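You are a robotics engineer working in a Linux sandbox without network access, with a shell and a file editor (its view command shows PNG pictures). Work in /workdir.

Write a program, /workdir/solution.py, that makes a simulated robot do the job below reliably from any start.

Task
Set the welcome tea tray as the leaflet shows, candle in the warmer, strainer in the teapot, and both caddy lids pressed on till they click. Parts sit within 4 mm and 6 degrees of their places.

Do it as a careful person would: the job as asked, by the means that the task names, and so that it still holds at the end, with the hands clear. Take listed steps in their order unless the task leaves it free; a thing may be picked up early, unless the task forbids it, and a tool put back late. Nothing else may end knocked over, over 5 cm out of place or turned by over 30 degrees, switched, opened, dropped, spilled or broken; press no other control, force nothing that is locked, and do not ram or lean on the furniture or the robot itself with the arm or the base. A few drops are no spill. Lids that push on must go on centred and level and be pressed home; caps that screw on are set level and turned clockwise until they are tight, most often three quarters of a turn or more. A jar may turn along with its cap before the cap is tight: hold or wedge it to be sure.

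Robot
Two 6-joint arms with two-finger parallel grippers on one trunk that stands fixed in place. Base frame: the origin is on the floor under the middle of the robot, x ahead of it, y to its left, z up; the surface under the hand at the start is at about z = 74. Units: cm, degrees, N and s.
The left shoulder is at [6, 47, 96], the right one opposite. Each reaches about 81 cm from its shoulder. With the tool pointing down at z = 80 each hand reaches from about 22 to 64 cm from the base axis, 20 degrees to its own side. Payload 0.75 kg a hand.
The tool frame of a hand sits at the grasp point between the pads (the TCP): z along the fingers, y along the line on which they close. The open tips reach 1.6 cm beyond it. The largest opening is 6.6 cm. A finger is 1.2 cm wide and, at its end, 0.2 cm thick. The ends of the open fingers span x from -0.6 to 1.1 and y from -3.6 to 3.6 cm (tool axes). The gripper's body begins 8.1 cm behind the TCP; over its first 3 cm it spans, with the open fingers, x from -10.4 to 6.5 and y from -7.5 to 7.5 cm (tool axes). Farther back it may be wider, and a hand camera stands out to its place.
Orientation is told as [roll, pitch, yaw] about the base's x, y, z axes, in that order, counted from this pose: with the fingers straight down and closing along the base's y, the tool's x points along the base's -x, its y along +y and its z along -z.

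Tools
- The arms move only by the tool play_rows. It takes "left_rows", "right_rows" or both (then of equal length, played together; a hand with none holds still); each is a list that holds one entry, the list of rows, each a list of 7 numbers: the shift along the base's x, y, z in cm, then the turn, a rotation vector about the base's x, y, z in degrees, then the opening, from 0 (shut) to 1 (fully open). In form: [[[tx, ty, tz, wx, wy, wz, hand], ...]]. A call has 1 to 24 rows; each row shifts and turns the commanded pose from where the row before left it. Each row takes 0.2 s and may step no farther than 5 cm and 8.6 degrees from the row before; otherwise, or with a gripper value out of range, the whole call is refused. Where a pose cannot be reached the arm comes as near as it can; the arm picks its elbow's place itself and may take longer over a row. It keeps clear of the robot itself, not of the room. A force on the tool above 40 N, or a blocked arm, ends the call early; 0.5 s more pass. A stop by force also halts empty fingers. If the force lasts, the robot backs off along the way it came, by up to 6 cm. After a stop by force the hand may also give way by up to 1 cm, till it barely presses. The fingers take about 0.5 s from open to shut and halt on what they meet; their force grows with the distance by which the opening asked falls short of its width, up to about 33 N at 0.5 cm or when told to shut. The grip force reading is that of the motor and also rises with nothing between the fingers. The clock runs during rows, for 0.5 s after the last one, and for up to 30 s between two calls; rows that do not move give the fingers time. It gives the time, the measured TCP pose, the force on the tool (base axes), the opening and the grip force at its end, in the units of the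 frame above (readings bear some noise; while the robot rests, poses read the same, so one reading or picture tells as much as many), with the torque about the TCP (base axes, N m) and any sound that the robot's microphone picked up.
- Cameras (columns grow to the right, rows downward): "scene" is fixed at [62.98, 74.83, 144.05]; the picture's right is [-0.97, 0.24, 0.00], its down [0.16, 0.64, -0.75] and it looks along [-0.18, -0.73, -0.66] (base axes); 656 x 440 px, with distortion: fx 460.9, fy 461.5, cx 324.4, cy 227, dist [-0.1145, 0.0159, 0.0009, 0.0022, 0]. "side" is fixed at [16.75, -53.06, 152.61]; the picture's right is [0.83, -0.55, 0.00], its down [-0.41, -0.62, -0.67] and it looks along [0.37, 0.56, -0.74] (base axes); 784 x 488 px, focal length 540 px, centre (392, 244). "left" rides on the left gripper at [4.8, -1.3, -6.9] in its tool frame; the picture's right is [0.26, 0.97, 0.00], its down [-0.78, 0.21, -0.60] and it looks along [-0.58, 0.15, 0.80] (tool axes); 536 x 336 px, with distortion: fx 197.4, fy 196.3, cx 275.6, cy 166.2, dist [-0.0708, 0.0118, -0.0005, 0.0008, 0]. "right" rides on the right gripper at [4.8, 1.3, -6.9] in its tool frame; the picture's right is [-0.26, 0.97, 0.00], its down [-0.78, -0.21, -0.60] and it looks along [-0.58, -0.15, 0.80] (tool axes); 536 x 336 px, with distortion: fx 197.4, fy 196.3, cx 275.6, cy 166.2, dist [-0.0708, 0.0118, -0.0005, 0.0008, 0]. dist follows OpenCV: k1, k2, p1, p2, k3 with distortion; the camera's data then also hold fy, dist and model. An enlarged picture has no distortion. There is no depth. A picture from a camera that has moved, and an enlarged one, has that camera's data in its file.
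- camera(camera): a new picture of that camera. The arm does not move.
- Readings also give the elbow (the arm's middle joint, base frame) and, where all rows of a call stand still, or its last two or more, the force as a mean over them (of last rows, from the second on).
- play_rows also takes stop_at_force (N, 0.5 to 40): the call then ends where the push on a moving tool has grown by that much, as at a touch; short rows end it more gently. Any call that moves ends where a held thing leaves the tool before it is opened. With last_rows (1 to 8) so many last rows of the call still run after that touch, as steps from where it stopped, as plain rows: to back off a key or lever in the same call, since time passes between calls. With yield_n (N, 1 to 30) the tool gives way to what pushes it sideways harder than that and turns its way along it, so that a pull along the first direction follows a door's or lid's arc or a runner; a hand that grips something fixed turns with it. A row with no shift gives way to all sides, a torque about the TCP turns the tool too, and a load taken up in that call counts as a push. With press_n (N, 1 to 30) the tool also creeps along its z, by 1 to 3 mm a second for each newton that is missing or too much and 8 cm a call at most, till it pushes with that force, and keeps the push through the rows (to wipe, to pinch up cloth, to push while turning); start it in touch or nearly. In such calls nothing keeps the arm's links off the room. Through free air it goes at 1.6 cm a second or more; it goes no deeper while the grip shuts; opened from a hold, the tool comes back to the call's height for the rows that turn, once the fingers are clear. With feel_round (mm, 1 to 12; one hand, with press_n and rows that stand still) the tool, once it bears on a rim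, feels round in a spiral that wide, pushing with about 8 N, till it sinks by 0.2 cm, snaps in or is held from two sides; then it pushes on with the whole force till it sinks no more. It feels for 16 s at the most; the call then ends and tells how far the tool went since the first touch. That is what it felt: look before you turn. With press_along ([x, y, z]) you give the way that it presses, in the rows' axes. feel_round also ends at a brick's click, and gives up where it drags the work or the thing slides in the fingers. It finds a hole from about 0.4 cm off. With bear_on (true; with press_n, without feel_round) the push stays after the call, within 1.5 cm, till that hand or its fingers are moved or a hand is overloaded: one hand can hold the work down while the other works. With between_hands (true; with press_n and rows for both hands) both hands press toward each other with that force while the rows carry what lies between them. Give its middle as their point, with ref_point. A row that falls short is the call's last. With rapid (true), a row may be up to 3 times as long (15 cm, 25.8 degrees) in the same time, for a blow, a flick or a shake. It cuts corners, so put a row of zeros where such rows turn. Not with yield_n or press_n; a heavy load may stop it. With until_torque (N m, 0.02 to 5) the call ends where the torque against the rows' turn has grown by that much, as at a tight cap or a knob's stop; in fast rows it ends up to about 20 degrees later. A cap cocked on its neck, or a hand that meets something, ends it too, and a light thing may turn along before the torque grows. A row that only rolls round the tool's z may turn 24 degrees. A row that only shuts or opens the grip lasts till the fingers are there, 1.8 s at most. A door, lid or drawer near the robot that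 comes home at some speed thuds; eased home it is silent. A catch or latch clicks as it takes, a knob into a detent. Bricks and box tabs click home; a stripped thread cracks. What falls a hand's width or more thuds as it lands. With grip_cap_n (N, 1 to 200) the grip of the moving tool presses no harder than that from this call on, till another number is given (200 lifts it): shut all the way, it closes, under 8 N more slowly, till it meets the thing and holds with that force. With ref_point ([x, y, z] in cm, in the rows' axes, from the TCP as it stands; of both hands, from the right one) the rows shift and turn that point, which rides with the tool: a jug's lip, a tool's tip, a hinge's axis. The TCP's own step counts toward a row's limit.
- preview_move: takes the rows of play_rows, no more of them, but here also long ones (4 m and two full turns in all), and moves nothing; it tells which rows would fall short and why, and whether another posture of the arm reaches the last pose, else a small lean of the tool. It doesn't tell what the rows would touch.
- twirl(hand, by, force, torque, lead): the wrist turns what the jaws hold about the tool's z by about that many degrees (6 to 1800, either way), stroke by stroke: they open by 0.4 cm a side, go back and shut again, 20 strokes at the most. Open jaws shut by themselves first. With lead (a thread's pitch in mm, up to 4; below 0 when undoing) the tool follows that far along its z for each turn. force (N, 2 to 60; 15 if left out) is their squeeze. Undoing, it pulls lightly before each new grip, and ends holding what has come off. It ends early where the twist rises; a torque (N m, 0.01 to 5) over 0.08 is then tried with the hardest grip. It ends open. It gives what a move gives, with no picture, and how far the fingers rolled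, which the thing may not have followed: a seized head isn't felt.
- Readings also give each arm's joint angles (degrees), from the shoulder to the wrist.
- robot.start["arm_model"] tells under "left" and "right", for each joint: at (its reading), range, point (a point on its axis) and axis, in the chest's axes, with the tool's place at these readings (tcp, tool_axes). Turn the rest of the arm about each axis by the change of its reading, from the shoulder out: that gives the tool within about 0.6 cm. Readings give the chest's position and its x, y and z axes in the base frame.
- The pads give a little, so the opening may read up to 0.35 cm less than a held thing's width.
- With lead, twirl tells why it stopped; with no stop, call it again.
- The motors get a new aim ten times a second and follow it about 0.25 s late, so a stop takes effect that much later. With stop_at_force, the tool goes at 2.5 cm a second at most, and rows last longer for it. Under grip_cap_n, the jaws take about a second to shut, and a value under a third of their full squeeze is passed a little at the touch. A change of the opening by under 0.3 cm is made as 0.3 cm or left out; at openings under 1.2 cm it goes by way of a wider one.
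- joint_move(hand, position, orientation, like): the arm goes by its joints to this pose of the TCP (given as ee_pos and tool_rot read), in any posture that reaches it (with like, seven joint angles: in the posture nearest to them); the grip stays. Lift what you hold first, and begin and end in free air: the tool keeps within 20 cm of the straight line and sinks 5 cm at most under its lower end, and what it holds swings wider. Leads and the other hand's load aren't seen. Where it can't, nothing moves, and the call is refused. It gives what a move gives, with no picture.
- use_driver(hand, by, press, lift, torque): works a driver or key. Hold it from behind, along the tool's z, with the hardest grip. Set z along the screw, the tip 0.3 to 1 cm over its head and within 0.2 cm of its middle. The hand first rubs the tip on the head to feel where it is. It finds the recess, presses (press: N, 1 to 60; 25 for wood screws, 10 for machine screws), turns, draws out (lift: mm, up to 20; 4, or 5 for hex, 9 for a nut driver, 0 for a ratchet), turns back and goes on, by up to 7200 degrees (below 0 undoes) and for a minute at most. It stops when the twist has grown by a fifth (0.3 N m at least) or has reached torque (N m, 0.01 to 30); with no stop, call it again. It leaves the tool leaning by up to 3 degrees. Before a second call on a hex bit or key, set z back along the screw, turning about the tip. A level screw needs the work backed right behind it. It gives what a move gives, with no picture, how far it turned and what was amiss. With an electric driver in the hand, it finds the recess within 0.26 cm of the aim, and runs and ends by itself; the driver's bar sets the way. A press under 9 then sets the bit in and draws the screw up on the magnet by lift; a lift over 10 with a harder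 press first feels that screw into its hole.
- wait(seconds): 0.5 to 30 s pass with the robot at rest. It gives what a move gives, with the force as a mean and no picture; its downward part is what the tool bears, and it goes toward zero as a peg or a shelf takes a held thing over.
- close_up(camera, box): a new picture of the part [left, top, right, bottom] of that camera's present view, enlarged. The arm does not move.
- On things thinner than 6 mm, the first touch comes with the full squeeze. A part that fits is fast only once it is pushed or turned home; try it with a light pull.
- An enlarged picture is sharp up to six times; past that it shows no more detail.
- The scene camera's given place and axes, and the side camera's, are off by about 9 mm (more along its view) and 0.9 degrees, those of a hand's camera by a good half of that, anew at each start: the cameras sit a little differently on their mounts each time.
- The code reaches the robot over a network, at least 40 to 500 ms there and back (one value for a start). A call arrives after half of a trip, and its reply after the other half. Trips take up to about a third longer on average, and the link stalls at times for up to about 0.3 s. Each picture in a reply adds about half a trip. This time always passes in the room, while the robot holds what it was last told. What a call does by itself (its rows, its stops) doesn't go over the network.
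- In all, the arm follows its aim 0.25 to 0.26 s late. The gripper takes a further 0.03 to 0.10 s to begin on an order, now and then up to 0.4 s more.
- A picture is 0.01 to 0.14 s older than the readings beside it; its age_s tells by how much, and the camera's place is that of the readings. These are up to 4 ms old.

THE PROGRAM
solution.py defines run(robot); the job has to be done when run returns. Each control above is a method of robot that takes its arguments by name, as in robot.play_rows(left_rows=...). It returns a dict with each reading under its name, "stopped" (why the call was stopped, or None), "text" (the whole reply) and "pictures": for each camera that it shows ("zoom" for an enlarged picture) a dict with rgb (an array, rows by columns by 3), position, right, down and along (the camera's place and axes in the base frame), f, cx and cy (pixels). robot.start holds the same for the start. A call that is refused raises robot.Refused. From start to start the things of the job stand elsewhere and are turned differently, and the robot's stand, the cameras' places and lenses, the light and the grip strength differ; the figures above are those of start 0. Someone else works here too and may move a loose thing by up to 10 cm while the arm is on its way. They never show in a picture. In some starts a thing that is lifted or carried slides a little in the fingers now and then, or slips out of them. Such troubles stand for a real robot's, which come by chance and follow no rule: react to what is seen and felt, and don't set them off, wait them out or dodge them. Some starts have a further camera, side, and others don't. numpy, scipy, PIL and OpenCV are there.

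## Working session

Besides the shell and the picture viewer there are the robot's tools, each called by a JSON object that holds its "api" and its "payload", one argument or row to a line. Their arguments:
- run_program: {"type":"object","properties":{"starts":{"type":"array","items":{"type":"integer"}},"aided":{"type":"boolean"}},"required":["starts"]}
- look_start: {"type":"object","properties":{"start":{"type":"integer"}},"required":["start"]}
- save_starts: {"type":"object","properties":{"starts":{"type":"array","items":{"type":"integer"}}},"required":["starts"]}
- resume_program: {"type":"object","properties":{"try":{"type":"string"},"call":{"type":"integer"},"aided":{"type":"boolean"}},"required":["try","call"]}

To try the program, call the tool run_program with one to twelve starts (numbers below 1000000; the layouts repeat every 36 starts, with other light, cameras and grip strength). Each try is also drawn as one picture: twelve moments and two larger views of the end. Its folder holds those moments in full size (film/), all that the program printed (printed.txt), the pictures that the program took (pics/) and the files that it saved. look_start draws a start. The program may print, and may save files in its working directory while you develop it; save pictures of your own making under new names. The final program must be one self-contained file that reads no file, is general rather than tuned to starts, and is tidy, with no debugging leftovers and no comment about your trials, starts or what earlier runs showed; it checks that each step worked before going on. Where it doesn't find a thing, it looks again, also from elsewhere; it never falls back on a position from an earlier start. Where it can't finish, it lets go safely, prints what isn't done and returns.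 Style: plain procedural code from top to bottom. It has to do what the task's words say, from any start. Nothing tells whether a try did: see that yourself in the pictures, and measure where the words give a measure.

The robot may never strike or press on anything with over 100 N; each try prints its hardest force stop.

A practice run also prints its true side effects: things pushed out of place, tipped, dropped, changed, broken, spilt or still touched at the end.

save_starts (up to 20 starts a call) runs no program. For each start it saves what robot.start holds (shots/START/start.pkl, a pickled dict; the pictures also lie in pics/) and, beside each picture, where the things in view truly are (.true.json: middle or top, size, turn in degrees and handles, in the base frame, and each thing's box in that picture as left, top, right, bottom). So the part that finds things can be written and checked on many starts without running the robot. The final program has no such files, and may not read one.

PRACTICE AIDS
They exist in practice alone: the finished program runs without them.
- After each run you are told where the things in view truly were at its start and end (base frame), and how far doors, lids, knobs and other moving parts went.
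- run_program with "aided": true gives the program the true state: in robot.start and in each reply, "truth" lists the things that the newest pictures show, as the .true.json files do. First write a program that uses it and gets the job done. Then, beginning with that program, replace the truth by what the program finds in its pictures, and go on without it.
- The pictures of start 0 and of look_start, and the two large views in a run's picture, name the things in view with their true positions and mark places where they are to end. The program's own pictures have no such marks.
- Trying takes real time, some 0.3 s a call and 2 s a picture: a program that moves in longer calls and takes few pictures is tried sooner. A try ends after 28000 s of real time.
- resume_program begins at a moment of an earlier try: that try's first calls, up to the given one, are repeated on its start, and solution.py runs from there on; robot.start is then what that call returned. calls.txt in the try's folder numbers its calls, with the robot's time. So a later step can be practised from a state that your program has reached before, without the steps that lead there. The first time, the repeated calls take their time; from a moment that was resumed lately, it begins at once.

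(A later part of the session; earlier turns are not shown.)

```bash
cd /workdir && ls && ls src && wc -l src/*.py && cat build.py
```

```text
an4.py
an4b.py
an5.py
an5b.py
an6.py
an7.py
an8.py
att.py
build.py
dev.py
devtail.py
e018.txt
e021.txt
e1.py
e2.py
e3.py
ed.py
ends.py
ends2.py
exp1.py
exp2.py
exp3.py
exp4.py
exp5.py
exp6.py
fitprof.py
geo_fit.py
kin.py
lay.py
lg.py
lint.py
mont.py
moved.py
o1.txt
o2.txt
old
p1.py
pics
runs
sh.sh
shots
solution.py
src
start0
stats.py
stiff.npy
t_19.py
t_191.py
t_199.py
t_229.py
t_fall.py
t_fall2.py
t_flip.py
t_fp.py
t_job.py
t_mock.py
t_plan.py
t_plan2.py
t_rec.py
t_survey.py
t_tray.py
x_low.py
x_tip.py
a_base.py
b_shapes.py
c_edges.py
d_arms.py
e_world.py
f_find.py
g_plan.py
h_survey.py
i_looks.py
j_hands.py
k_task.py
    89 src/a_base.py
   219 src/b_shapes.py
   237 src/c_edges.py
   220 src/d_arms.py
   177 src/e_world.py
   214 src/f_find.py
   355 src/g_plan.py
   107 src/h_survey.py
   260 src/i_looks.py
   233 src/j_hands.py
   253 src/k_task.py
  2364 total
import glob,sys
parts=[open(f).read() for f in sorted(glob.glob('/workdir/src/[a-y]_*.py'))]
s=''.join(parts)
if sys.argv[1:]==['--final']:
    s=''.join(l for l in s.splitlines(True) if not l.rstrip().endswith('#D'))
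else:
    for extra in sys.argv[1:]: s+='\n\n'+open(extra).read()
open('/workdir/solution.py','w').write(s); compile(s,'solution.py','exec'); print(len(s.split('\n')),'lines')
```

```bash
cd /workdir && cat src/a_base.py src/d_arms.py src/e_world.py
```

```text
"""Sets the welcome tea tray as the leaflet shows.

The hands' cameras first look round the table. Models of the parts are fitted to the edges in the pictures, which gives
the parts' poses and the arms' errors at once. Then the leaflet's steps follow in order: each part is taken, looked at
in the fingers, lowered into its place and looked at again, and the caddies' lids are pressed till they click. A part
that has been moved or has slipped out is looked for and taken anew.
"""
import collections
import functools
import itertools

import cv2
import numpy as np
from scipy.spatial.transform import Rotation

# Units: cm, degrees, N. Poses are 4 x 4 matrices in the base frame.

TABLE = 74.0
UP = np.array([0.0, 0.0, 1.0])


# ------------------------------------------------------------------ poses

def pose(R=np.eye(3), p=(0, 0, 0)):
    T = np.zeros(np.shape(R)[:-2] + (4, 4))
    T[..., :3, :3], T[..., :3, 3], T[..., 3, 3] = R, p, 1
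    return T


def rot(axis, degrees):
    c, s = np.cos(np.radians(degrees)), np.sin(np.radians(degrees))
    i, j, k = (0, 1, 2) if axis == "z" else (2, 0, 1)
    R = np.zeros(np.shape(degrees) + (3, 3))
    R[..., i, i], R[..., i, j], R[..., j, i], R[..., j, j], R[..., k, k] = c, -s, s, c, 1
    return R


def inverse(T):
    return pose(T[:3, :3].T, -T[:3, :3].T @ T[:3, 3])


def apply(T, points):
    """Points moved by one pose, or a list of points moved by each of several poses."""
    return points @ T[..., :3, :3].swapaxes(-1, -2) + (T[:3, 3] if T.ndim == 2 else T[..., None, :3, 3])


def nudged(T, step):
    """T shifted by step[:3] and turned about its own origin by the rotation vector step[3:]."""
    return pose(Rotation.from_rotvec(step[3:], degrees=True).as_matrix() @ T[:3, :3], T[:3, 3] + step[:3])


def difference(A, B):
    """The step that takes B to A."""
    return np.r_[A[:3, 3] - B[:3, 3], Rotation.from_matrix(A[:3, :3] @ B[:3, :3].T).as_rotvec(degrees=True)]


def unit(v):
    return v / (np.linalg.norm(v, axis=-1, keepdims=True) + 1e-12)


def heading(v):
    return np.degrees(np.arctan2(v[1], v[0]))


def lean(T):
    return np.degrees(np.arccos(np.clip(T[2, 2], -1, 1)))


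def fallen(T):
    return lean(T) > 50


def upright(x, y, z=TABLE, yaw=0.0):
    return pose(rot("z", yaw), (x, y, z))


def shifted(T, shift):
    places = T[..., :3, 3] + shift
    return pose(np.broadcast_to(T[..., :3, :3], places.shape + (3,)), places)


def raised(T, height):
    return shifted(T, np.multiply.outer(height, UP))


def levelled(T):
    """T turned about its origin, the shortest way, till its z points up."""
    turn = unit(np.cross(T[:3, 2], UP)) * lean(T)
    return nudged(T, np.r_[0, 0, 0, turn])


# ------------------------------------------------------------------ the arms
# The motors sag and stick, so each joint is told more than it is to go: ARMS keeps what it was last told ("aim"),
# where it reads ("q") and by how much it sags. "errors" are what the cameras tell about the readings: six joint
# offsets, and six numbers of slack in the tool's own frame.

HANDS = ("left", "right")
SIDE = {"left": -1, "right": 1}
SHOULDER = {"left": np.array([6.0, 47.0, 96.0]), "right": np.array([6.0, -47.0, 96.0])}
UPPER_ARM, BEND, FOREARM, HAND = np.hypot(30, 6), np.degrees(np.arctan2(6, 30)), 30.0, 20.0
LOWEST = np.array([-170, -100, 19, -170, 10, -170])
HIGHEST = np.array([170, 69.8, 170, 170, 122, 170])
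SAG = np.array([0, 1.1, 0.6, 0, 0.1, 0])
STICK = np.array([0.22, 0.72, 0.42, 0.18, 0.18, 0.25])
STIFFNESS = np.array([0.75, 4.6, 4.0, 0.18, 0.65, 0.18])  # N m per degree
DOWN = np.diag([-1.0, 1.0, -1.0])
ARMS, SOUNDS = {}, []


class Trouble(Exception):
    """A step did not go as planned."""


def arm_poses(hand, q):
    """The elbow's place and the tool's pose for joint angles."""
    waist = rot("z", SIDE[hand] * q[..., 0])
    elbow = SHOULDER[hand] + (waist @ rot("y", q[..., 1] + BEND))[..., 2] * UPPER_ARM
    forearm = waist @ rot("y", q[..., 1] + q[..., 2])
    R = forearm @ rot("z", SIDE[hand] * q[..., 3]) @ rot("y", q[..., 4]) @ rot("z", SIDE[hand] * q[..., 5])
    return elbow, pose(R, elbow + forearm[..., 2] * FOREARM + R[..., 2] * HAND)


def joint_angles(hand, T):
    """Joint angles for tool poses; the arm is straight where a pose is too far."""
    x, y, z = np.moveaxis(T[..., :3, 3] - HAND * T[..., :3, 2] - SHOULDER[hand], -1, 0)
    cosine = (x * x + y * y + z * z - UPPER_ARM ** 2 - FOREARM ** 2) / (2 * UPPER_ARM * FOREARM)
    elbow = np.arccos(np.clip(cosine, -1, 1))
    shoulder = np.arctan2(np.hypot(x, y), z) - np.arctan2(FOREARM * np.sin(elbow), UPPER_ARM + FOREARM * np.cos(elbow))
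    waist, shoulder, elbow = np.degrees([np.arctan2(y, x), shoulder, elbow])
    M = (rot("z", waist) @ rot("y", shoulder + elbow)).swapaxes(-1, -2) @ T[..., :3, :3]
    twist, pitch, roll = np.degrees([np.arctan2(M[..., 1, 2], M[..., 0, 2]), np.arccos(np.clip(M[..., 2, 2], -1, 1)),
                                     np.arctan2(M[..., 2, 1], -M[..., 2, 0])])
    side = SIDE[hand]
    return np.stack([side * waist, shoulder - BEND, elbow + BEND, side * twist, pitch, side * roll], -1)


def true_tool(hand, q=None, errors=None):
    """Where the fingers truly are at these readings."""
    errors = ARMS[hand]["errors"] if errors is None else errors
    return arm_poses(hand, (ARMS[hand]["q"] if q is None else q) + errors[:6])[1] @ nudged(np.eye(4), errors[6:])


def readings_for(hand, T):
    """The readings at which the fingers truly have these poses."""
    errors = ARMS[hand]["errors"]
    return joint_angles(hand, T @ inverse(nudged(np.eye(4), errors[6:]))) - errors[:6]


def within_reach(hand, T, elbow=LOWEST[2]):
    """Readings for the poses, or for the nearest ones toward the shoulder that leave the elbow bent so far."""
    back = unit((SHOULDER[hand] - T[..., :3, 3] + HAND * T[..., :3, 2]) * (1, 1, 0))
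    pull, step = np.full(T.shape[:-2], 12.75), 6.4
    for _ in range(8):
        q = readings_for(hand, shifted(T, (pull - step)[..., None] * back))
        pull, step = pull - step * ((q[..., 2] >= elbow) & (q[..., 1] <= HIGHEST[1])), step / 2
    return np.clip(readings_for(hand, shifted(T, pull[..., None] * back)), LOWEST - 3, HIGHEST + 3)


def with_bent_elbow(hand, T, ends):
    """Readings for poses on a way. Away from its ends the elbow stays bent: a straight arm reads false forces."""
    gaps = [np.linalg.norm(T[..., :3, 3] - true_tool(hand, q)[:3, 3], axis=-1) for q in ends]
    return within_reach(hand, T, np.min([q[2] + 4 * gap for q, gap in zip(ends, gaps)], 0).clip(LOWEST[2], 36))


def tool_pose(place, azimuth, tilt=0.0):
    """Fingers down, closing level, then tilted toward the azimuth. The camera is on the far side from it."""
    return pose(rot("z", azimuth) @ rot("y", -tilt) @ DOWN, place)


def take_readings(reply):
    if reply.get("heard"):
        SOUNDS.append(str(reply["heard"]))
    for hand, arm in ARMS.items():
        if hand + "_ee_pos" not in reply:
            continue
        R = Rotation.from_euler("xyz", reply[hand + "_tool_rot"], degrees=True).as_matrix() @ DOWN
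        arm["read"], arm["width"] = pose(R, reply[hand + "_ee_pos"]), reply[hand + "_width"]
        q = np.delete(np.array(reply[hand + "_joint angles"], float), 2)
        poses = arm_poses(hand, q + np.vstack([np.zeros(6), 0.1 * np.eye(6)]))[1]
        weights = np.array([30, 30, 30, 8, 8, 8])
        J = np.array([difference(T, poses[0]) * 10 * weights for T in poses[1:]]).T
        arm["q"] = q + np.linalg.solve(J.T @ J + 100 * np.eye(6), J.T @ (difference(arm["read"], poses[0]) * weights))
    return reply


def eased(length):
    """Positions along a way, a step of 1 at the most, that speed up and slow down gently."""
    count = 2
    while True:
        k = np.arange(count)
        steps = np.minimum(1, np.minimum(0.2 + 0.3 * k, 0.06 + 0.1 * k[::-1] + 0.045 * k[::-1] ** 2))
        if steps.sum() >= length:
            return np.cumsum(steps) * length / steps.sum()
        count += 1


def rows_through(hand, aims, pace):
    """Rows that take the arm through these aims, in calls of at most 24, each with the aim at its end."""
    fine = np.vstack([np.linspace(a, b, 8, endpoint=False) for a, b in zip(aims, aims[1:])] + [aims[-1]])
    poses = arm_poses(hand, fine)[1]
    shifts = np.linalg.norm(np.diff(poses[:, :3, 3], axis=0), axis=1)
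    turns = Rotation.from_matrix(poses[1:, :3, :3] @ poses[:-1, :3, :3].swapaxes(1, 2)).magnitude()
    sizes = np.max([shifts / 4.3, np.degrees(turns) / 7.6, abs(np.diff(fine, axis=0)).max(1) / 12], 0)
    way = np.r_[0, np.cumsum(sizes / pace + 1e-9)]
    count = int(way[-1] / 19.5) + 1
    calls, last = [], poses[0]
    for k in range(count):
        marks = k * way[-1] / count + eased(way[-1] / count)
        q = np.array([np.interp(marks, way, fine[:, j]) for j in range(6)]).T
        rows = []
        for T in arm_poses(hand, q)[1]:
            rows.append(difference(T, last).tolist() + [ARMS[hand]["opening"]])
            last = T
        calls.append((rows, q[-1]))
    return calls


def play(robot, hand, rows, **options):
    reply = take_readings(robot.play_rows(**{hand + "_rows": [rows]}, **options))
    if reply["stopped"]:
        ARMS[hand]["aim"], ARMS[hand]["astray"] = ARMS[hand]["q"] - ARMS[hand]["sag"], True
    return reply


def aim_through(robot, hand, aims, pace):
    for rows, aim in rows_through(hand, [ARMS[hand]["aim"]] + aims, pace):
        ARMS[hand]["aim"] = aim
        reply = play(robot, hand, rows)
        if reply["stopped"]:
            raise Trouble(f"the {hand} arm was {reply['stopped']}")
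    return reply


def move(robot, hand, way, pace=1.0, free=True):
    """Takes the joints through these readings. Only a move through free air tells about the sag."""
    arm = ARMS[hand]
    start, lead, aims = arm["q"], arm["aim"] - arm["q"] + arm["sag"], []
    for before, q in zip([start] + list(way), way):
        moving = abs(q - before) > 0.02
        lead = np.where(moving, STICK * np.sign(q - before), lead)
        if before is start:
            aims.append(start - arm["sag"] + lead)
        aims.append(np.clip(q - arm["sag"] + lead, LOWEST - 4, HIGHEST + (4, 0.1, 4, 4, 4, 4)))
    aim_through(robot, hand, aims, pace)
    if free:
        lag = arm["q"] - arm["aim"]
        followed = moving & ((arm["q"] - start) * np.sign(lead) > 0.03) | (abs(q - start) > 3)
        sag = np.where(followed, lag + lead.clip(-STICK, STICK), np.clip(arm["sag"], lag - STICK, lag + STICK))
        sag = np.where(moving & ~followed, lag + np.sign(lead) * (STICK - 0.1), sag)
        arm["sag"] = arm["sag"] + (sag - arm["sag"]) * np.clip(0.35 + abs(sag - arm["sag"]) / 2, 0, 0.85)


def straight_way(hand, start, goal):
    step = difference(goal, start)
    count = int(max(np.linalg.norm(step[:3]) / 1.5, np.linalg.norm(step[3:]) / 8)) + 1
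    return list(within_reach(hand, np.array([nudged(start, step * k / count) for k in range(1, count + 1)])))


def levers(hand, q, point):
    """A point of the tool: its place, and how far it goes for one degree of each joint."""
    places = apply(true_tool(hand, q + np.vstack([np.zeros(6), 0.1 * np.eye(6)])), point[None])[:, 0]
    return places[0], (places[1:] - places[0]).T * 10


def push_offsets(hand, q, point, force):
    """How far beyond their readings the joints are to be told to go for a push straight down at this point."""
    return -np.degrees(levers(hand, q, point)[1][2]) / 100 * force / STIFFNESS


def rise_by(robot, hand, height, pace=0.5):
    move(robot, hand, straight_way(hand, true_tool(hand), raised(true_tool(hand), height)), pace)


def way_to(hand, goal, point):
    """A straight way that brings a point of the tool to its place in the goal; if short, with the wrist at rest."""
    q, place = ARMS[hand]["q"].copy(), apply(goal, point)
    if np.linalg.norm(apply(true_tool(hand), point) - place) < 2:
        for _ in range(4):
            here, J = levers(hand, q, point)
            q[:3] += np.linalg.solve(J[:, :3].T @ J[:, :3] + 2e-4 * np.eye(3), J[:, :3].T @ (place - here))
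        T = true_tool(hand, q)
        if (np.linalg.norm(difference(T, goal)[3:]) < 1.8 and np.linalg.norm(apply(T, point) - place) < 0.03
                and q[2] > LOWEST[2] - 3 and q[1] < HIGHEST[1] + 0.3):
            return [q]
    return straight_way(hand, true_tool(hand), goal)


def steer(robot, hand, goal, point, sideways=0.05, upward=0.12, tries=6):
    """Moves till the point of the tool reads as near to its place as asked. Gives what is left over."""
    for attempt in range(tries + 1):
        miss = apply(true_tool(hand), point) - apply(goal, point)
        turn = np.linalg.norm(difference(true_tool(hand), goal)[3:])
        if attempt == tries or np.hypot(*miss[:2]) < sideways and abs(miss[2]) < upward and turn < 2.2:
            return miss
        move(robot, hand, way_to(hand, goal, point), 0.5)


def set_fingers(robot, hand, width, force=200):
    ARMS[hand]["opening"] = float(np.clip(width / OPEN, 0, 1))
    return play(robot, hand, [[0, 0, 0, 0, 0, 0, ARMS[hand]["opening"]]] * 2, grip_cap_n=force)


def go_by_joints(robot, hand, T):
    """A move to a pose that is given outright, so that the arm's aim is known again."""
    arm, q = ARMS[hand], joint_angles(hand, T)
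    angles = Rotation.from_matrix(T[:3, :3] @ DOWN).as_euler("xyz", degrees=True)
    take_readings(robot.joint_move(hand=hand, position=T[:3, 3].tolist(), orientation=angles.tolist(),
                                   like=np.insert(q, 2, 0).tolist()))
    arm.update(aim=q, sag=SAG.copy(), astray=False)


# ------------------------------------------------------------------ what is known about the table
# One Kalman filter holds both arms' errors and the poses of all things, so each picture of a hand's camera
# calibrates the arm and locates the things at once. A held thing is kept apart, as its pose in the tool.

SLOTS = {"left": slice(0, 12), "right": slice(12, 24)}
SLOTS.update({name: slice(24 + 6 * k, 30 + 6 * k) for k, name in enumerate(KINDS)})
OFFSETS = np.array([1.2, 1.2, 2.0, 2.5, 3.0, 3.0])
SLACK = np.array([0.14, 0.14, 0.12, 0.3, 0.3, 0.3])
THINGS, WORLD = {}, {}


def spread(sideways, upward, tilt, turn):
    return np.diag(np.square([sideways, sideways, upward, tilt, tilt, turn]))


def forget(name, doubt):
    WORLD["doubt"][SLOTS[name]] = 0
    WORLD["doubt"][:, SLOTS[name]] = 0
    WORLD["doubt"][SLOTS[name], SLOTS[name]] = doubt


def loosen(thing, sideways, upward=0.0, tilt=0.0, turn=0.0):
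    slot = SLOTS[thing["name"]]
    WORLD["doubt"][slot, slot] += spread(sideways, upward, tilt, turn if thing["kind"] in ("tray", "teapot") else 0)


def put_on_map(name, T, sideways=0.3, upward=0.01, tilt=0.05, beside=None):
    """Enters a thing with so much doubt; beside another thing, on top of the doubt about where that one is."""
    thing = THINGS.setdefault(name, dict(name=name, kind=KINDS[name], seat=None, clicked=False, centred=False))
    thing.update(pose=T, lost=False, held=False, dropped=False, askew=tilt > 1)
    forget(name, np.zeros((6, 6)))
    if beside not in (None, name):
        own, other = (slice(SLOTS[each].start, SLOTS[each].start + 2) for each in (name, beside))
        WORLD["doubt"][own] = WORLD["doubt"][other]
        WORLD["doubt"][:, own] = WORLD["doubt"][:, other]
    turn = 15 * sideways if name in ("tray", "teapot") or fallen(T) else 0.01
    WORLD["doubt"][SLOTS[name], SLOTS[name]] += spread(sideways, upward, tilt, turn)
    return thing


def held_thing():
    return next((thing for thing in THINGS.values() if thing["held"]), None)


def standing(*but):
    return [thing for thing in THINGS.values() if not thing["held"] and not any(thing is other for other in but)]


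def is_loose(thing):
    return thing["kind"] != "tray" and not thing["seat"]


def seated_in(place):
    return next((thing for thing in THINGS.values() if thing["seat"] == place), None)


def things_on(thing):
    return [other for other in THINGS.values() if other["seat"] and SEATS[other["seat"]][0] == thing["name"]]


def riders(thing):
    """What stays in or on a thing while it is carried: the candle, or a lid that has clicked."""
    return [other for other in things_on(thing) if other["kind"] == "candle" or other["clicked"]]


def seat_pose(place):
    """The pose in the tray's frame that the leaflet gives to this place."""
    support, height, _ = SEATS[place]
    if support == "tray":
        return upright(*RECESSES[place][:2], height, HANDLE_TURN)
    return raised(seat_pose(support), height)


def place_of(place):
    """The pose that a thing has in this place, on its support as that stands or, if it is to move, will stand."""
    support, height, _ = SEATS[place]
    stays = support == "tray" or seated_in(support) or (seated_in(place) or place == "candle") and support in THINGS
    under = levelled(THINGS[support]["pose"]) if stays else place_of(support)
    x, y = RECESSES[place][:2] if place in RECESSES else (0, 0)
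    return upright(*apply(under, np.array([x, y, height])), heading(THINGS["tray"]["pose"][:, 0]) + HANDLE_TURN)


def camera_pose(view, errors=None):
    return true_tool(view["hand"], view["q"], errors) @ ARMS[view["hand"]]["mount"]


def take_view(robot, hand):
    view = make_view(robot.camera(camera=hand)["pictures"][hand])
    view.update(hand=hand, tool=ARMS[hand]["read"])
    return view


def prepare(view):
    arm = ARMS[view["hand"]]
    view["q"] = joint_angles(view["hand"], view["read"] @ inverse(arm["read mount"]))
    view["pose"] = camera_pose(view)
    draw_fingers(view, arm["mount"], arm["width"])
    return view


def calibrate_mount(hand, views):
    """Finds where the camera sits, as read and in truth, from pictures in which the open fingers stay put."""
    mounts = np.median([inverse(view["tool"]) @ view["read"] for view in views], 0)
    read = pose(Rotation.from_matrix(mounts[:3, :3]).as_matrix(), mounts[:3, 3])
    view = {key: views[0][key] for key in ("rgb", "f", "scale", "centre", "dist")}
    view.update(pose=read, log=np.median([each["log"] for each in views], 0),
                fingers=np.full_like(views[0]["fingers"], FAR))
    fingers, doubt = [{"name": "fingers", "kind": "fingers", "pose": np.eye(4)}], spread(0.35, 0.45, 0.35, 0.35)
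    search(view, view, fingers, fingers, doubt, 2000)
    fit_edges(view, fingers, fingers, [view], [read], doubt, (3, 2, 2))
    ARMS[hand].update({"read mount": read, "mount": view["pose"]})


def agreement(found):
    """The share of all edge points that were found."""
    return sum(share * count for share, count in found.values()) / (sum(count for _, count in found.values()) + 10)


def observe(view, tries=500):
    """Takes one view into the filter. Gives each shown thing's share of edges found, and their number."""
    arm, slot = ARMS[view["hand"]], SLOTS[view["hand"]]
    way = difference(view["read"], arm.get("last look", np.eye(4)))
    keep = 0.97 * np.exp(-np.linalg.norm(way[:3]) / 12 - np.linalg.norm(way[3:]) / 40)
    S, slack = WORLD["doubt"], slice(slot.start + 6, slot.stop)
    arm["last look"] = view["read"]
    arm["errors"][6:] *= keep
    S[slack] *= keep
    S[:, slack] *= keep
    S[slack, slack] += np.diag((1 - keep ** 2) * SLACK ** 2)
    view["pose"] = camera_pose(view)
    eye = view["pose"][:3, 3]
    near = [thing for thing in standing() if np.linalg.norm(thing["pose"][:3, 3] - eye) < 55]
    for thing in THINGS.values():
        if thing["held"]:
            thing["pose"] = true_tool(view["hand"], view["q"]) @ thing["grip"]
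    blocking = [thing for thing in THINGS.values() if not thing["lost"]]
    shown = [thing for thing in near if not thing["lost"] and len(outline(view, thing, [], 8.0)[0]) > 3]
    if not shown:
        return {}
    H = np.zeros((6 + 6 * len(shown), len(S)))
    H[:6, slot] = np.array([difference(camera_pose(view, arm["errors"] + 0.01 * e), view["pose"]) * 100
                            for e in np.eye(12)]).T
    for k, thing in enumerate(shown):
        loosen(thing, 0.012, 0.004, 0.02, 0.03)
        H[6 + 6 * k:12 + 6 * k, SLOTS[thing["name"]]] = np.eye(6)
    loose, before = [view] + shown, H @ S @ H.T
    expected = [item["pose"] for item in loose]
    search(view, view, shown, blocking, before[:6, :6] + spread(0.1, 0.1, 0.1, 0.1), tries)
    after, found = fit_edges(view, shown, blocking, loose, expected, before)
    step = np.concatenate([difference(item["pose"], T) for item, T in zip(loose, expected)])
    if agreement(found) < 0.4:
        for item, T in zip(loose, expected):
            item["pose"] = T
        return found
    gain = np.linalg.solve(before, H @ S).T
    for hand in HANDS:
        ARMS[hand]["errors"] += gain[SLOTS[hand]] @ step
    for thing in standing(*shown):
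        thing["pose"] = nudged(thing["pose"], gain[SLOTS[thing["name"]]] @ step)
    S -= gain @ (before - after) @ gain.T
    S[:] = (S + S.T) / 2
    return found


def refit(views, thing, doubt, tries=0):
    """Fits one thing to views whose poses are taken as known. Gives the share of its edges that were found."""
    things, found = [other for other in THINGS.values() if not other["lost"]], {}
    for k, view in enumerate(views):
        expected = thing["pose"]
        if tries and not found:
            search(view, thing, [thing], things, doubt, tries)
        doubt, shares = fit_edges(view, [thing], things, [thing], [expected], doubt)
        doubt = doubt + spread(0.15, 0.05, 0.1, 0.1)
        found.update({k: share for share in shares.values()})
    return agreement(found)
```

```bash
cd /workdir && cat src/j_hands.py src/k_task.py
```

```text
# ------------------------------------------------------------------ taking, setting down and pressing

def grasp(robot, thing, hand, grip, rule, from_above=True):
    """Shuts the fingers on a thing, coming from above or along the fingers. Gives the thing's pose in the tool."""
    back = UP if from_above else -(thing["pose"] @ grip)[:3, 2]
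    open_on_the_way(robot, hand, rule.opening)
    T = levelled(thing["pose"]) if from_above else thing["pose"]
    travel(robot, hand, shifted(T @ grip, (rule.depth + 2.5) * back))
    locate(robot, hand, thing)
    aside = min((rule.opening - rule.width) / 2.8, 0.22)
    steer(robot, hand, shifted(thing["pose"] @ grip, (rule.depth + 0.5) * back), PAD, 0.7 * aside, 0.35, 3)
    steer(robot, hand, thing["pose"] @ grip, PAD, 0.25, 0.25, 2)
    locate(robot, hand, thing)
    miss = steer(robot, hand, thing["pose"] @ grip, PAD, 0.22, 0.17, 3)
    if np.linalg.norm(miss) > 0.6:
        raise Trouble(f"the hand does not get at the {thing['name']}")
    held = inverse(true_tool(hand)) @ thing["pose"]
    SOUNDS.clear()
    set_fingers(robot, hand, 0, rule.squeeze)
    note("   grip miss", miss, "width", ARMS[hand]["width"])  #D
    if not max(rule.width - 0.65, 0.06) < ARMS[hand]["width"] < rule.width + (0.4 if from_above else 0.6):
        set_fingers(robot, hand, rule.opening)
        thing["lost"] = True
        raise Trouble(f"the grip on the {thing['name']} failed")
    # The fingers centre the thing between them as they shut.
    held[1, 3] = inverse(grip)[1, 3] + (held[1, :3] - inverse(grip)[1, :3]) @ -apply(grip, PAD)
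    return held


def take_hold(robot, leg):
    thing, hand = leg["thing"], leg["hand"]
    held = grasp(robot, thing, hand, leg["grip"], leg["rule"], leg["from above"])
    width = ARMS[hand]["width"]
    rule = leg["rule"]._replace(width=max(width, leg["rule"].width))
    thing.update(grip=held, held=True, hand=hand, rule=rule, width=width, seat=None, centred=False,
                 origin=thing["pose"][:3, 3], goal=leg["place"], spot=leg["spot"], stalls=0)
    for rider in riders(thing):
        rider["lost"] = True


def take(robot, leg):
    """Takes a thing and lifts it clear of its seat."""
    seat = leg["thing"]["seat"]
    take_hold(robot, leg)
    rise_by(robot, leg["hand"], (SEATS[seat][2] if seat else 0.0) + 2.0, 0.4)


def slide_tray(robot, end, hand, grip):
    """Pinches the tray's rim and slides the tray over the table to this pose."""
    tray, arm = THINGS["tray"], ARMS[hand]
    held = grasp(robot, tray, hand, grip, GRIPS["tray"])
    tray["lost"] = True
    way = straight_way(hand, true_tool(hand), end @ inverse(held))
    move(robot, hand, way, 0.25, free=False)
    for _ in range(2):
        aim_through(robot, hand, [np.minimum(arm["aim"] + 0.8 * (way[-1] - arm["q"]).clip(-2, 2), HIGHEST)], 0.25)
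    aim_through(robot, hand, [arm["q"] - arm["sag"]], 0.5)
    T = true_tool(hand) @ held
    note("   slid", difference(T, tray["pose"]), "of", difference(end, tray["pose"]))  #D
    tray["pose"] = upright(*T[:2, 3], yaw=heading(T[:, 0]))
    set_fingers(robot, hand, GRIPS["tray"].opening)
    rise_by(robot, hand, 3.0)


def destination(thing):
    """Where the held thing goes: the name of its place, or None for a spot on the table, and its pose there."""
    goal, any_turn = thing["goal"], thing["kind"] != "teapot"
    if thing["spot"] is not None and thing["stalls"] < 2:
        end = plan_end(thing, [thing["spot"]], 0.0, any_turn)
        if end is not None:
            return None, end
    elif thing["spot"] is None and thing["stalls"] < 3:
        end = plan_end(thing, [place_of(goal)], SEATS[goal][2], any_turn)
        if end is not None:
            return goal, end
    spots = free_spots(thing)
    lying = [resting(thing["kind"], spot[:3, 3], slant, np.arange(0, 360, 20.0))
             for slant in LEANS.get(thing["kind"], ())[:1] for spot in spots]
    for ends in (spots, lying):
        end = plan_end(thing, ends, 0.0, True) if ends else None
        if end is not None:
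            return None, end
    raise Trouble(f"there is no room for the {thing['name']}")


def lower(robot, thing, end, rise, aside):
    """Brings the foot of the held thing over its end, and lowers it till it is down or bears on the rim."""
    hand, foot = thing["hand"], thing["grip"][:3, 3]
    end = nudged(end, np.r_[aside, 0, 0, 0, 0])
    goal = end @ inverse(thing["grip"])
    for _ in range(4):
        miss = difference(true_tool(hand) @ thing["grip"], end)
        aligned = np.hypot(*miss[:2]) < (0.08 if rise else 0.3) and np.linalg.norm(miss[3:]) < 2.4
        if miss[2] < rise - 0.3 or aligned and miss[2] < rise + 1.0:
            break
        move(robot, hand, way_to(hand, raised(goal, rise + 0.45), foot), 0.5)
    for height in ([rise - 0.9] if rise > 1 else []) + [-0.15, -0.45]:
        move(robot, hand, way_to(hand, raised(goal, height), foot), 0.3, free=False)
        left = apply(true_tool(hand), foot) - end[:3, 3]
        note("   lower from", miss[:3], "to %.2f" % height, "left", left)  #D
        if left[2] < 0.15 or rise and left[2] > rise - 0.15:
            break


def is_down(thing, end, rise):
    """Whether the whole foot of the held thing is below the rim or, where there is none, on the table."""
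    step, highest = difference(thing["pose"], end), foot_height(thing, thing["pose"], end)
    note("   down?", step[:3], "highest %.2f" % highest, "lean %.1f" % lean(thing["pose"]))  #D
    return step[2] < 0.35 and highest < rise - 0.1 and np.hypot(*step[:2]) < 0.4 if rise else step[2] < 0.9


def has_turned(thing, grip):
    """Whether the held thing has swung in the fingers, so that the hand needs room elsewhere."""
    return lean(inverse(grip) @ thing["grip"]) > 7


def let_go(robot, thing, place):
    """Opens the fingers, rises, and looks at the thing. Unless it plainly stands as it should, it counts as lost."""
    hand, tool, rule = thing["hand"], true_tool(thing["hand"]), thing["rule"]
    T, others = tool @ thing["grip"], standing(*riders(thing))
    widths = [width for width in np.linspace(rule.opening, release_width(thing), 5)
              if room(apply(tool, finger_points(width)), others).min() > 0.15]
    set_fingers(robot, hand, max(widths + [release_width(thing)]))
    thing.update(pose=T, held=False, lost=True, seat=place)
    note("   sprang", apply(inverse(tool) @ true_tool(hand), PAD) - PAD, len(widths))  #D
    if abs(apply(inverse(tool) @ true_tool(hand), PAD)[1]) > 0.2:
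        steer(robot, hand, tool, PAD, 0.2, 0.5, 2)
    move(robot, hand, straight_way(hand, true_tool(hand), raised(tool, rule.depth + 2.5)), 0.5)
    view = look(robot, hand)
    rest = pose(levelled(T)[:3, :3], place_of(place)[:3, 3]) if place else at_rest(thing)
    share, level = try_pose([view], thing, rest, doubt_of(thing, 0.1 if place else 0.3, 0.05, 0.4), 300)
    other, askew = try_pose([view], thing, T, doubt_of(thing, 0.3, 0.3, 5), 1500)
    note("   let go level %.2f" % share, (level - rest)[:3, 3], "askew %.2f" % other, (askew - rest)[:3, 3], "lean %.1f" % lean(askew), "turn %.1f" % (difference(level, place_of(place))[5] if place == "teapot" else 0))  #D
    T = level if share > other - 0.12 else askew
    if max(share, other) > 0.4 and (not place or sits_right(thing, T, place)):
        enter(thing, T, T is level)
        observe(view)
    note("   seat", thing["seat"], "lost", thing["lost"])  #D


def set_down(robot, thing):
    """Carries the held thing to its destination and sets it down. It stays in the hand if that needs a new plan."""
    hand, planned = thing["hand"], thing["grip"]
    place, end = destination(thing)
    rise, turn = (SEATS[place][2], inverse(place_of(place)) @ end) if place else (0.0, None)
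    note("  set down", thing["name"], place, end[:3, 3], "lean %.0f" % lean(end))  #D
    travel(robot, hand, raised(end, rise + 2.0) @ inverse(thing["grip"]), 0.8)
    look_in_hand(robot, thing)
    if place and THINGS["tray"]["lost"] or has_turned(thing, planned):
        return
    if place:
        end = place_of(place) @ turn
        steer(robot, hand, raised(end, rise + 0.8) @ inverse(thing["grip"]), thing["grip"][:3, 3], 0.2, 0.3, 1)
        look_in_hand(robot, thing)
    # A foot that bears on a rim slides away from the shoulder, so it is aimed a little short.
    inward = unit((SHOULDER[hand] - end[:3, 3])[:2])
    for attempt in range(3):
        if has_turned(thing, planned):
            break
        end = place_of(place) @ turn if place else end
        scatter = 0.1 * thing["stalls"] ** 0.5 * rot("z", 120 * attempt + 60 * thing["stalls"])[:2, :2]
        lower(robot, thing, end, rise, 0.04 * inward + scatter @ inward)
        look_in_hand(robot, thing)
        if is_down(thing, place_of(place) if place else end, rise):
            let_go(robot, thing, place)
            return
        rise_by(robot, hand, max(end[2, 3] + rise + 0.6 - thing["pose"][2, 3], 0.4))
    thing["stalls"] += 1


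def shift_in_seat(robot, leg, step):
    """Takes the weight of a seated thing and shifts it by a small level step, within the play of its seat."""
    thing, hand = leg["thing"], leg["hand"]
    take_hold(robot, leg)
    foot = thing["grip"][:3, 3]
    goal = shifted(true_tool(hand), thing["origin"] + step + 0.2 * UP - apply(true_tool(hand), foot))
    steer(robot, hand, goal, foot, 0.08, 0.15, 4)
    note("   shift", step, "miss", apply(true_tool(hand), foot) - apply(goal, foot))  #D
    let_go(robot, thing, leg["place"])


def heard_click():
    return any(word in sound for sound in SOUNDS for word in ("snap", "click"))


def press_home(robot, cap):
    """Presses on the middle of a caddy's lid with the shut fingertips, harder and harder, till it clicks."""
    R = grip_poses("cap")[..., :3, :3]
    tools = pose(R, apply(cap["pose"], UP * extent("cap")[1]) - R @ TIP)
    costs = np.array([hold_costs(hand, tools, 0.0, 2.5, standing(cap, THINGS[SEATS[cap["seat"]][0]]))
                      + (TILTS[:, None] / 25) ** 2 + ARMS[hand]["parked"]
                      + 3 * (readings_for(hand, tools)[..., 1] - HIGHEST[1] + 7).clip(0) for hand in HANDS])
    best = np.unravel_index(costs.argmin(), costs.shape)
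    hand, turned = HANDS[best[0]], R[best[1:]]
    if not np.isfinite(costs[best]):
        raise Trouble(f"no hand gets at the {cap['name']}")
    note("press", cap["name"], hand, "tilt", TILTS[best[2]], "cost %.1f" % costs[best])  #D
    travel(robot, hand, raised(tools[best[1:]], 2.5))
    locate(robot, hand, cap)
    set_fingers(robot, hand, 0, 10)
    goal = pose(turned, apply(cap["pose"], UP * extent("cap")[1]) - turned @ TIP)
    steer(robot, hand, raised(goal, 0.5), TIP, 0.2, 0.3, 3)
    move(robot, hand, way_to(hand, raised(goal, -0.25), TIP), 0.3, free=False)
    aim, q = ARMS[hand]["aim"], ARMS[hand]["q"]
    for force in PUSHES:
        aim_through(robot, hand, [np.minimum(aim + push_offsets(hand, q, TIP, force), HIGHEST)], 0.3)
        drift = apply(true_tool(hand), TIP) - apply(goal, TIP)
        note("   push", force, DEV["last"][hand + "_contact_force"], "drift", drift, "dq", ARMS[hand]["q"] - q, SOUNDS)  #D
        if heard_click() or np.hypot(*drift[:2]) > 1.1:
            break
    aim_through(robot, hand, [aim], 0.5)
    rise_by(robot, hand, 3.0)


def recover(robot):
    """After trouble: notes whether a held thing is gone, and lifts the hands off the work."""
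    take_readings(robot.wait(seconds=0.5))
    thing = held_thing()
    if thing:
        hand = thing["hand"]
        thing["stalls"] += 1
        if ARMS[hand]["width"] < max(thing["width"] - 0.8, 0.06):
            T = true_tool(hand) @ thing["grip"]
            # The arm stops late, so the thing lies some way back.
            back = (thing["origin"] - T[:3, 3])[:2]
            place = T[:2, 3] + unit(back) * min(np.linalg.norm(back), 9.0)
            thing.update(pose=upright(*place, yaw=heading(T[:, 0])), held=False, lost=True, dropped=True)
            ARMS[hand]["opening"] = thing["rule"].opening / OPEN
    for hand in HANDS:
        if room(apply(true_tool(hand), carried_points(hand)), standing()).min() < 1.5:
            rise_by(robot, hand, 4.0)


# ------------------------------------------------------------------ the job

MOST_TRIES = 8
# How far from its place in the leaflet the top of the stack may be left.
OFF_CENTRE = {"strainer": 0.23, "lid": 0.29}


def open_places():
    return [place for step in STEPS for place in step if not seated_in(place)]


def fitting(place):
    """The loose things that belong in this place."""
    twins = KINDS[place] in ("cap", "cup", "milk")
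    return [thing for thing in standing() if not thing["seat"]
            and (thing["kind"] == KINDS[place] if twins else thing["name"] == place)]


def ready(place):
    """Whether all is done that has to be done before this place is filled."""
    support = SEATS[place][0]
    return support == "tray" or bool(seated_in(support)) and (place != "ring" or bool(seated_in("candle")))


def leg_for(thing, place, detour=False):
    plan = plan_turn(thing) if fallen(thing["pose"]) else plan_leg(thing, place_of(place), SEATS[place][2], detour)
    return dict(plan, thing=thing, place=place)


def leg_aside(thing):
    """A leg that takes a thing, or first what lies on it, to a free spot."""
    above = [other for other in things_on(thing) if not any(other is rider for rider in riders(thing))]
    return leg_aside(above[0]) if above else leg_for(thing, thing["name"], True)


def cheapest_leg(place):
    """The best next leg toward filling this place: with what belongs there, or with what lies in the way."""
    radius, height = extent(KINDS[place]) if place != "teapot" else section("teapot").max(0)
    shaft = np.vstack([circle(0, 0, z, r, 0.7)[0] for r in (radius, radius / 2) for z in np.arange(0, height + 3)])
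    for other in in_the_way(apply(place_of(place), shaft), 0.2):
        if other["name"] != SEATS[place][0] and not any(other is thing for thing in fitting(place)):
            return leg_aside(other)
    legs = [leg_aside(thing) if len(things_on(thing)) > len(riders(thing)) else leg_for(thing, place)
            for thing in fitting(place)]
    return min(legs, key=lambda leg: leg["cost"], default={"cost": np.inf})


def access(thing, T, width):
    return min(grip_costs(hand, thing, T, width, 2.0).min() for hand in HANDS)


def prospects(things, places):
    """How hard it is to get at these things where they stand, and at these places."""
    costs = [access(thing, levelled(thing["pose"]), GRIPS[thing["kind"]].opening) for thing in things]
    return costs + [access(fitting(place)[0], place_of(place), release_width(fitting(place)[0])) for place in places]


def look_ahead(leg):
    """The leg that has to come first because this one would shut off a thing or a place; else this leg."""
    thing, end = leg["thing"], place_of(leg["place"])
    step = next(step for step in STEPS if leg["place"] in step)
    things = [other for other in standing(thing)
              if is_loose(other) and not fallen(other["pose"]) and np.linalg.norm((other["pose"] - end)[:2, 3]) < 28]
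    places = [place for place in open_places() if place != leg["place"] and fitting(place)
              and place not in ("ring", "teapot", "strainer", "lid")]
    before = prospects(things, places)
    kept, thing["pose"] = thing["pose"], end
    after = prospects(things, places)
    thing["pose"] = kept
    for item, now, then in zip(things + places, before, after):
        first = None
        if isinstance(item, dict):
            if then > max(TIGHT, now + 4) and not item.get("moved aside"):
                first, item["moved aside"] = leg_aside(item), True
        elif then > (now + 0.7 if item in step else max(1.6 * TIGHT, now + 6)):
            first = cheapest_leg(item if ready(item) or item == "candle" else SEATS[item][0])
        if first and np.isfinite(first["cost"]):
            note("   first", item["name"] if isinstance(item, dict) else "place " + item, "%.1f -> %.1f" % (now, then))  #D
            return first
    return leg


def make_way(place):
    """A leg that takes a loose thing aside, if that lets a hand at what belongs in this place."""
    for thing in fitting(place):
        for other in standing(thing):
            if is_loose(other) and np.linalg.norm((other["pose"] - thing["pose"])[:2, 3]) < 22:
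                other["held"] = True
                helps = np.isfinite(leg_for(thing, place)["cost"])
                other["held"] = False
                if helps and np.isfinite(leg_aside(other)["cost"]):
                    return leg_aside(other)
    return {"cost": np.inf}


def reach_out(place):
    """A leg that fetches what belongs in this place with a hold from the side, which reaches a little farther."""
    legs = [dict(plan_turn(thing), thing=thing, place=place) for thing in fitting(place)
            if np.isinf(prospects([thing], [])[0])]
    return min(legs, key=lambda leg: leg["cost"], default={"cost": np.inf})


def next_leg(tries):
    """The next thing to carry, in the leaflet's order. None if nothing more can be done."""
    for place in open_places():
        if place == "warmer" and tries["candle"] and not seated_in("candle"):
            place = "candle"
        elif not ready(place):
            continue
        if tries[place] < MOST_TRIES:
            for planner in (cheapest_leg, make_way, reach_out):
                leg = planner(place)
                if np.isfinite(leg["cost"]):
                    break
            if place == "candle" and seated_in("warmer") and (tries[place] >= 4 or not np.isfinite(leg["cost"])):
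                # The candle does not go in with the warmer on the tray: the warmer comes off for it.
                tries[place] += 1
                leg = leg_aside(THINGS["warmer"])
            elif np.isfinite(leg["cost"]) and leg["spot"] is None:
                leg = look_ahead(leg)
            if np.isfinite(leg["cost"]):
                tries[leg["place"]] += 1
                return leg
    return None


def settle_tray(robot, tries):
    """The leaflet's first step: brings the empty tray within reach, if it is not. False if nothing is to be done."""
    end = plan_tray() if tries["tray"] < 7 and not things_on(THINGS["tray"]) else None
    if end is None:
        return False
    tries["tray"] += 1
    WORLD["tray goal"] = end
    hindering = in_the_way(swept_by_tray(end), 0.8)
    legs = [leg for leg in map(leg_aside, hindering) if np.isfinite(leg["cost"])]
    note("tray to", difference(end, THINGS["tray"]["pose"]), [thing["name"] for thing in hindering], [(leg["thing"]["name"], leg["cost"]) for leg in legs])  #D
    if not hindering:
        tries["tray"] += 1
        slide_tray(robot, end, *plan_pinch(end))
    elif legs:
        take(robot, min(legs, key=lambda leg: leg["cost"]))
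    else:
        for thing in hindering:
            thing["stuck"] = True
    return True


def centre_stack(robot, top):
    """The play of the seats adds up in the stack: shifts its top back toward the leaflet's place, if need be."""
    miss = off_centre(robot, top)
    top["centred"] = np.linalg.norm(miss) < OFF_CENTRE[top["seat"]]
    if not top["centred"]:
        leg = leg_for(top, top["seat"])
        if np.isfinite(leg["cost"]):
            shift_in_seat(robot, leg, -miss)


def inspect(robot):
    """Looks at both ends of the tray once more. False if something is in doubt."""
    look_down(robot, apply(THINGS["tray"]["pose"], np.array([7.0, 0, 0])), 27.0)
    view, teapot = look_down(robot, apply(THINGS["tray"]["pose"], np.array([-8.0, 0, 0])), 33.0), seated_in("teapot")
    if view and teapot:
        share, T = try_pose([view], teapot, teapot["pose"], doubt_of(teapot, 0.1, 0.02, 0.1), 500)
        note("inspect", {name: (round(share, 2), count) for name, (share, count) in view["found"].items()})  #D
        note("   teapot %.2f" % share, difference(T, place_of("teapot")))  #D
        teapot["lost"] |= share > 0.5 and not sits_right(teapot, T, "teapot")
    return not any(thing["lost"] for thing in THINGS.values())


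def advance(robot, tries):
    """Does the next thing that is called for. False when there is none."""
    held = held_thing()
    lost = [thing for thing in THINGS.values() if thing["lost"] and (thing["kind"] == "tray" or not held)]
    caps = [thing for thing in THINGS.values() if thing["kind"] == "cap" and thing["seat"] and not thing["clicked"]
            and tries["press", thing["name"]] < 4]
    top = seated_in("lid") or seated_in("strainer")
    if lost:
        return find_again(robot, max(lost, key=lambda thing: (thing["kind"] == "tray", thing["dropped"])))
    if held:
        set_down(robot, held)
    elif top and not top["centred"] and tries["centre", top["name"]] < 3:
        tries["centre", top["name"]] += 1
        centre_stack(robot, top)
    elif caps and heard_click():
        caps[0]["clicked"] = True
        enter(caps[0], caps[0]["pose"], True)
        SOUNDS.clear()
    elif caps:
        tries["press", caps[0]["name"]] += 1
        press_home(robot, caps[0])
    elif not settle_tray(robot, tries):
        leg = next_leg(tries)
        if leg is None:
            tries["inspect"] += 1
            return tries["inspect"] < 4 and not inspect(robot)
        note(leg["thing"]["name"], "->", leg["place"], leg["hand"], "cost %.1f" % leg["cost"], "tilt %.0f" % (180 - lean(leg["grip"])), "spot", leg["spot"] is not None)  #D
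        take(robot, leg)
    return True


def finish(robot):
    """Puts down what is still in the hand, takes the hands away and tells what is not done."""
    thing = held_thing()
    if thing:
        thing.update(spot=None, stalls=3)
        end = destination(thing)[1]
        travel(robot, thing["hand"], raised(end, 2.0) @ inverse(thing["grip"]), 0.8)
        lower(robot, thing, end, 0.0, np.zeros(2))
        let_go(robot, thing, None)
    for hand in HANDS:
        if not ARMS[hand]["parked"]:
            park(robot, hand)


def begin(robot):
    """Takes the first look round, anew if an arm is stopped on its way. False if the tray is not found."""
    for _ in range(3):
        try:
            start_up(robot)
            return survey(robot)
        except (Trouble, robot.Refused) as trouble:
            print(trouble)
    return False


def run(robot):
    if not begin(robot):
        print("Nothing is done: the tray was not found.")
        return
    tries, troubled = collections.Counter(), False
    while tries["steps"] < 200 and tries["troubles"] < 16:
        tries["steps"] += 1
        try:
            if troubled:
                troubled = False
                recover(robot)
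            elif not advance(robot, tries) or held_thing() and held_thing()["stalls"] > 6:
                break
        except (Trouble, robot.Refused) as trouble:
            print(trouble)
            note("TROUBLE", trouble)  #D
            tries["troubles"] += 1
            troubled = True
    try:
        finish(robot)
    except (Trouble, robot.Refused) as trouble:
        print(trouble)
    undone = [f"{place} in its place" for place in open_places()]
    undone += [f"{name} clicked" for name, thing in THINGS.items() if thing["kind"] == "cap" and not thing["clicked"]]
    print("Not done: " + ", ".join(undone) if undone else "The tray is set.")
    note("END", undone)  #D
```

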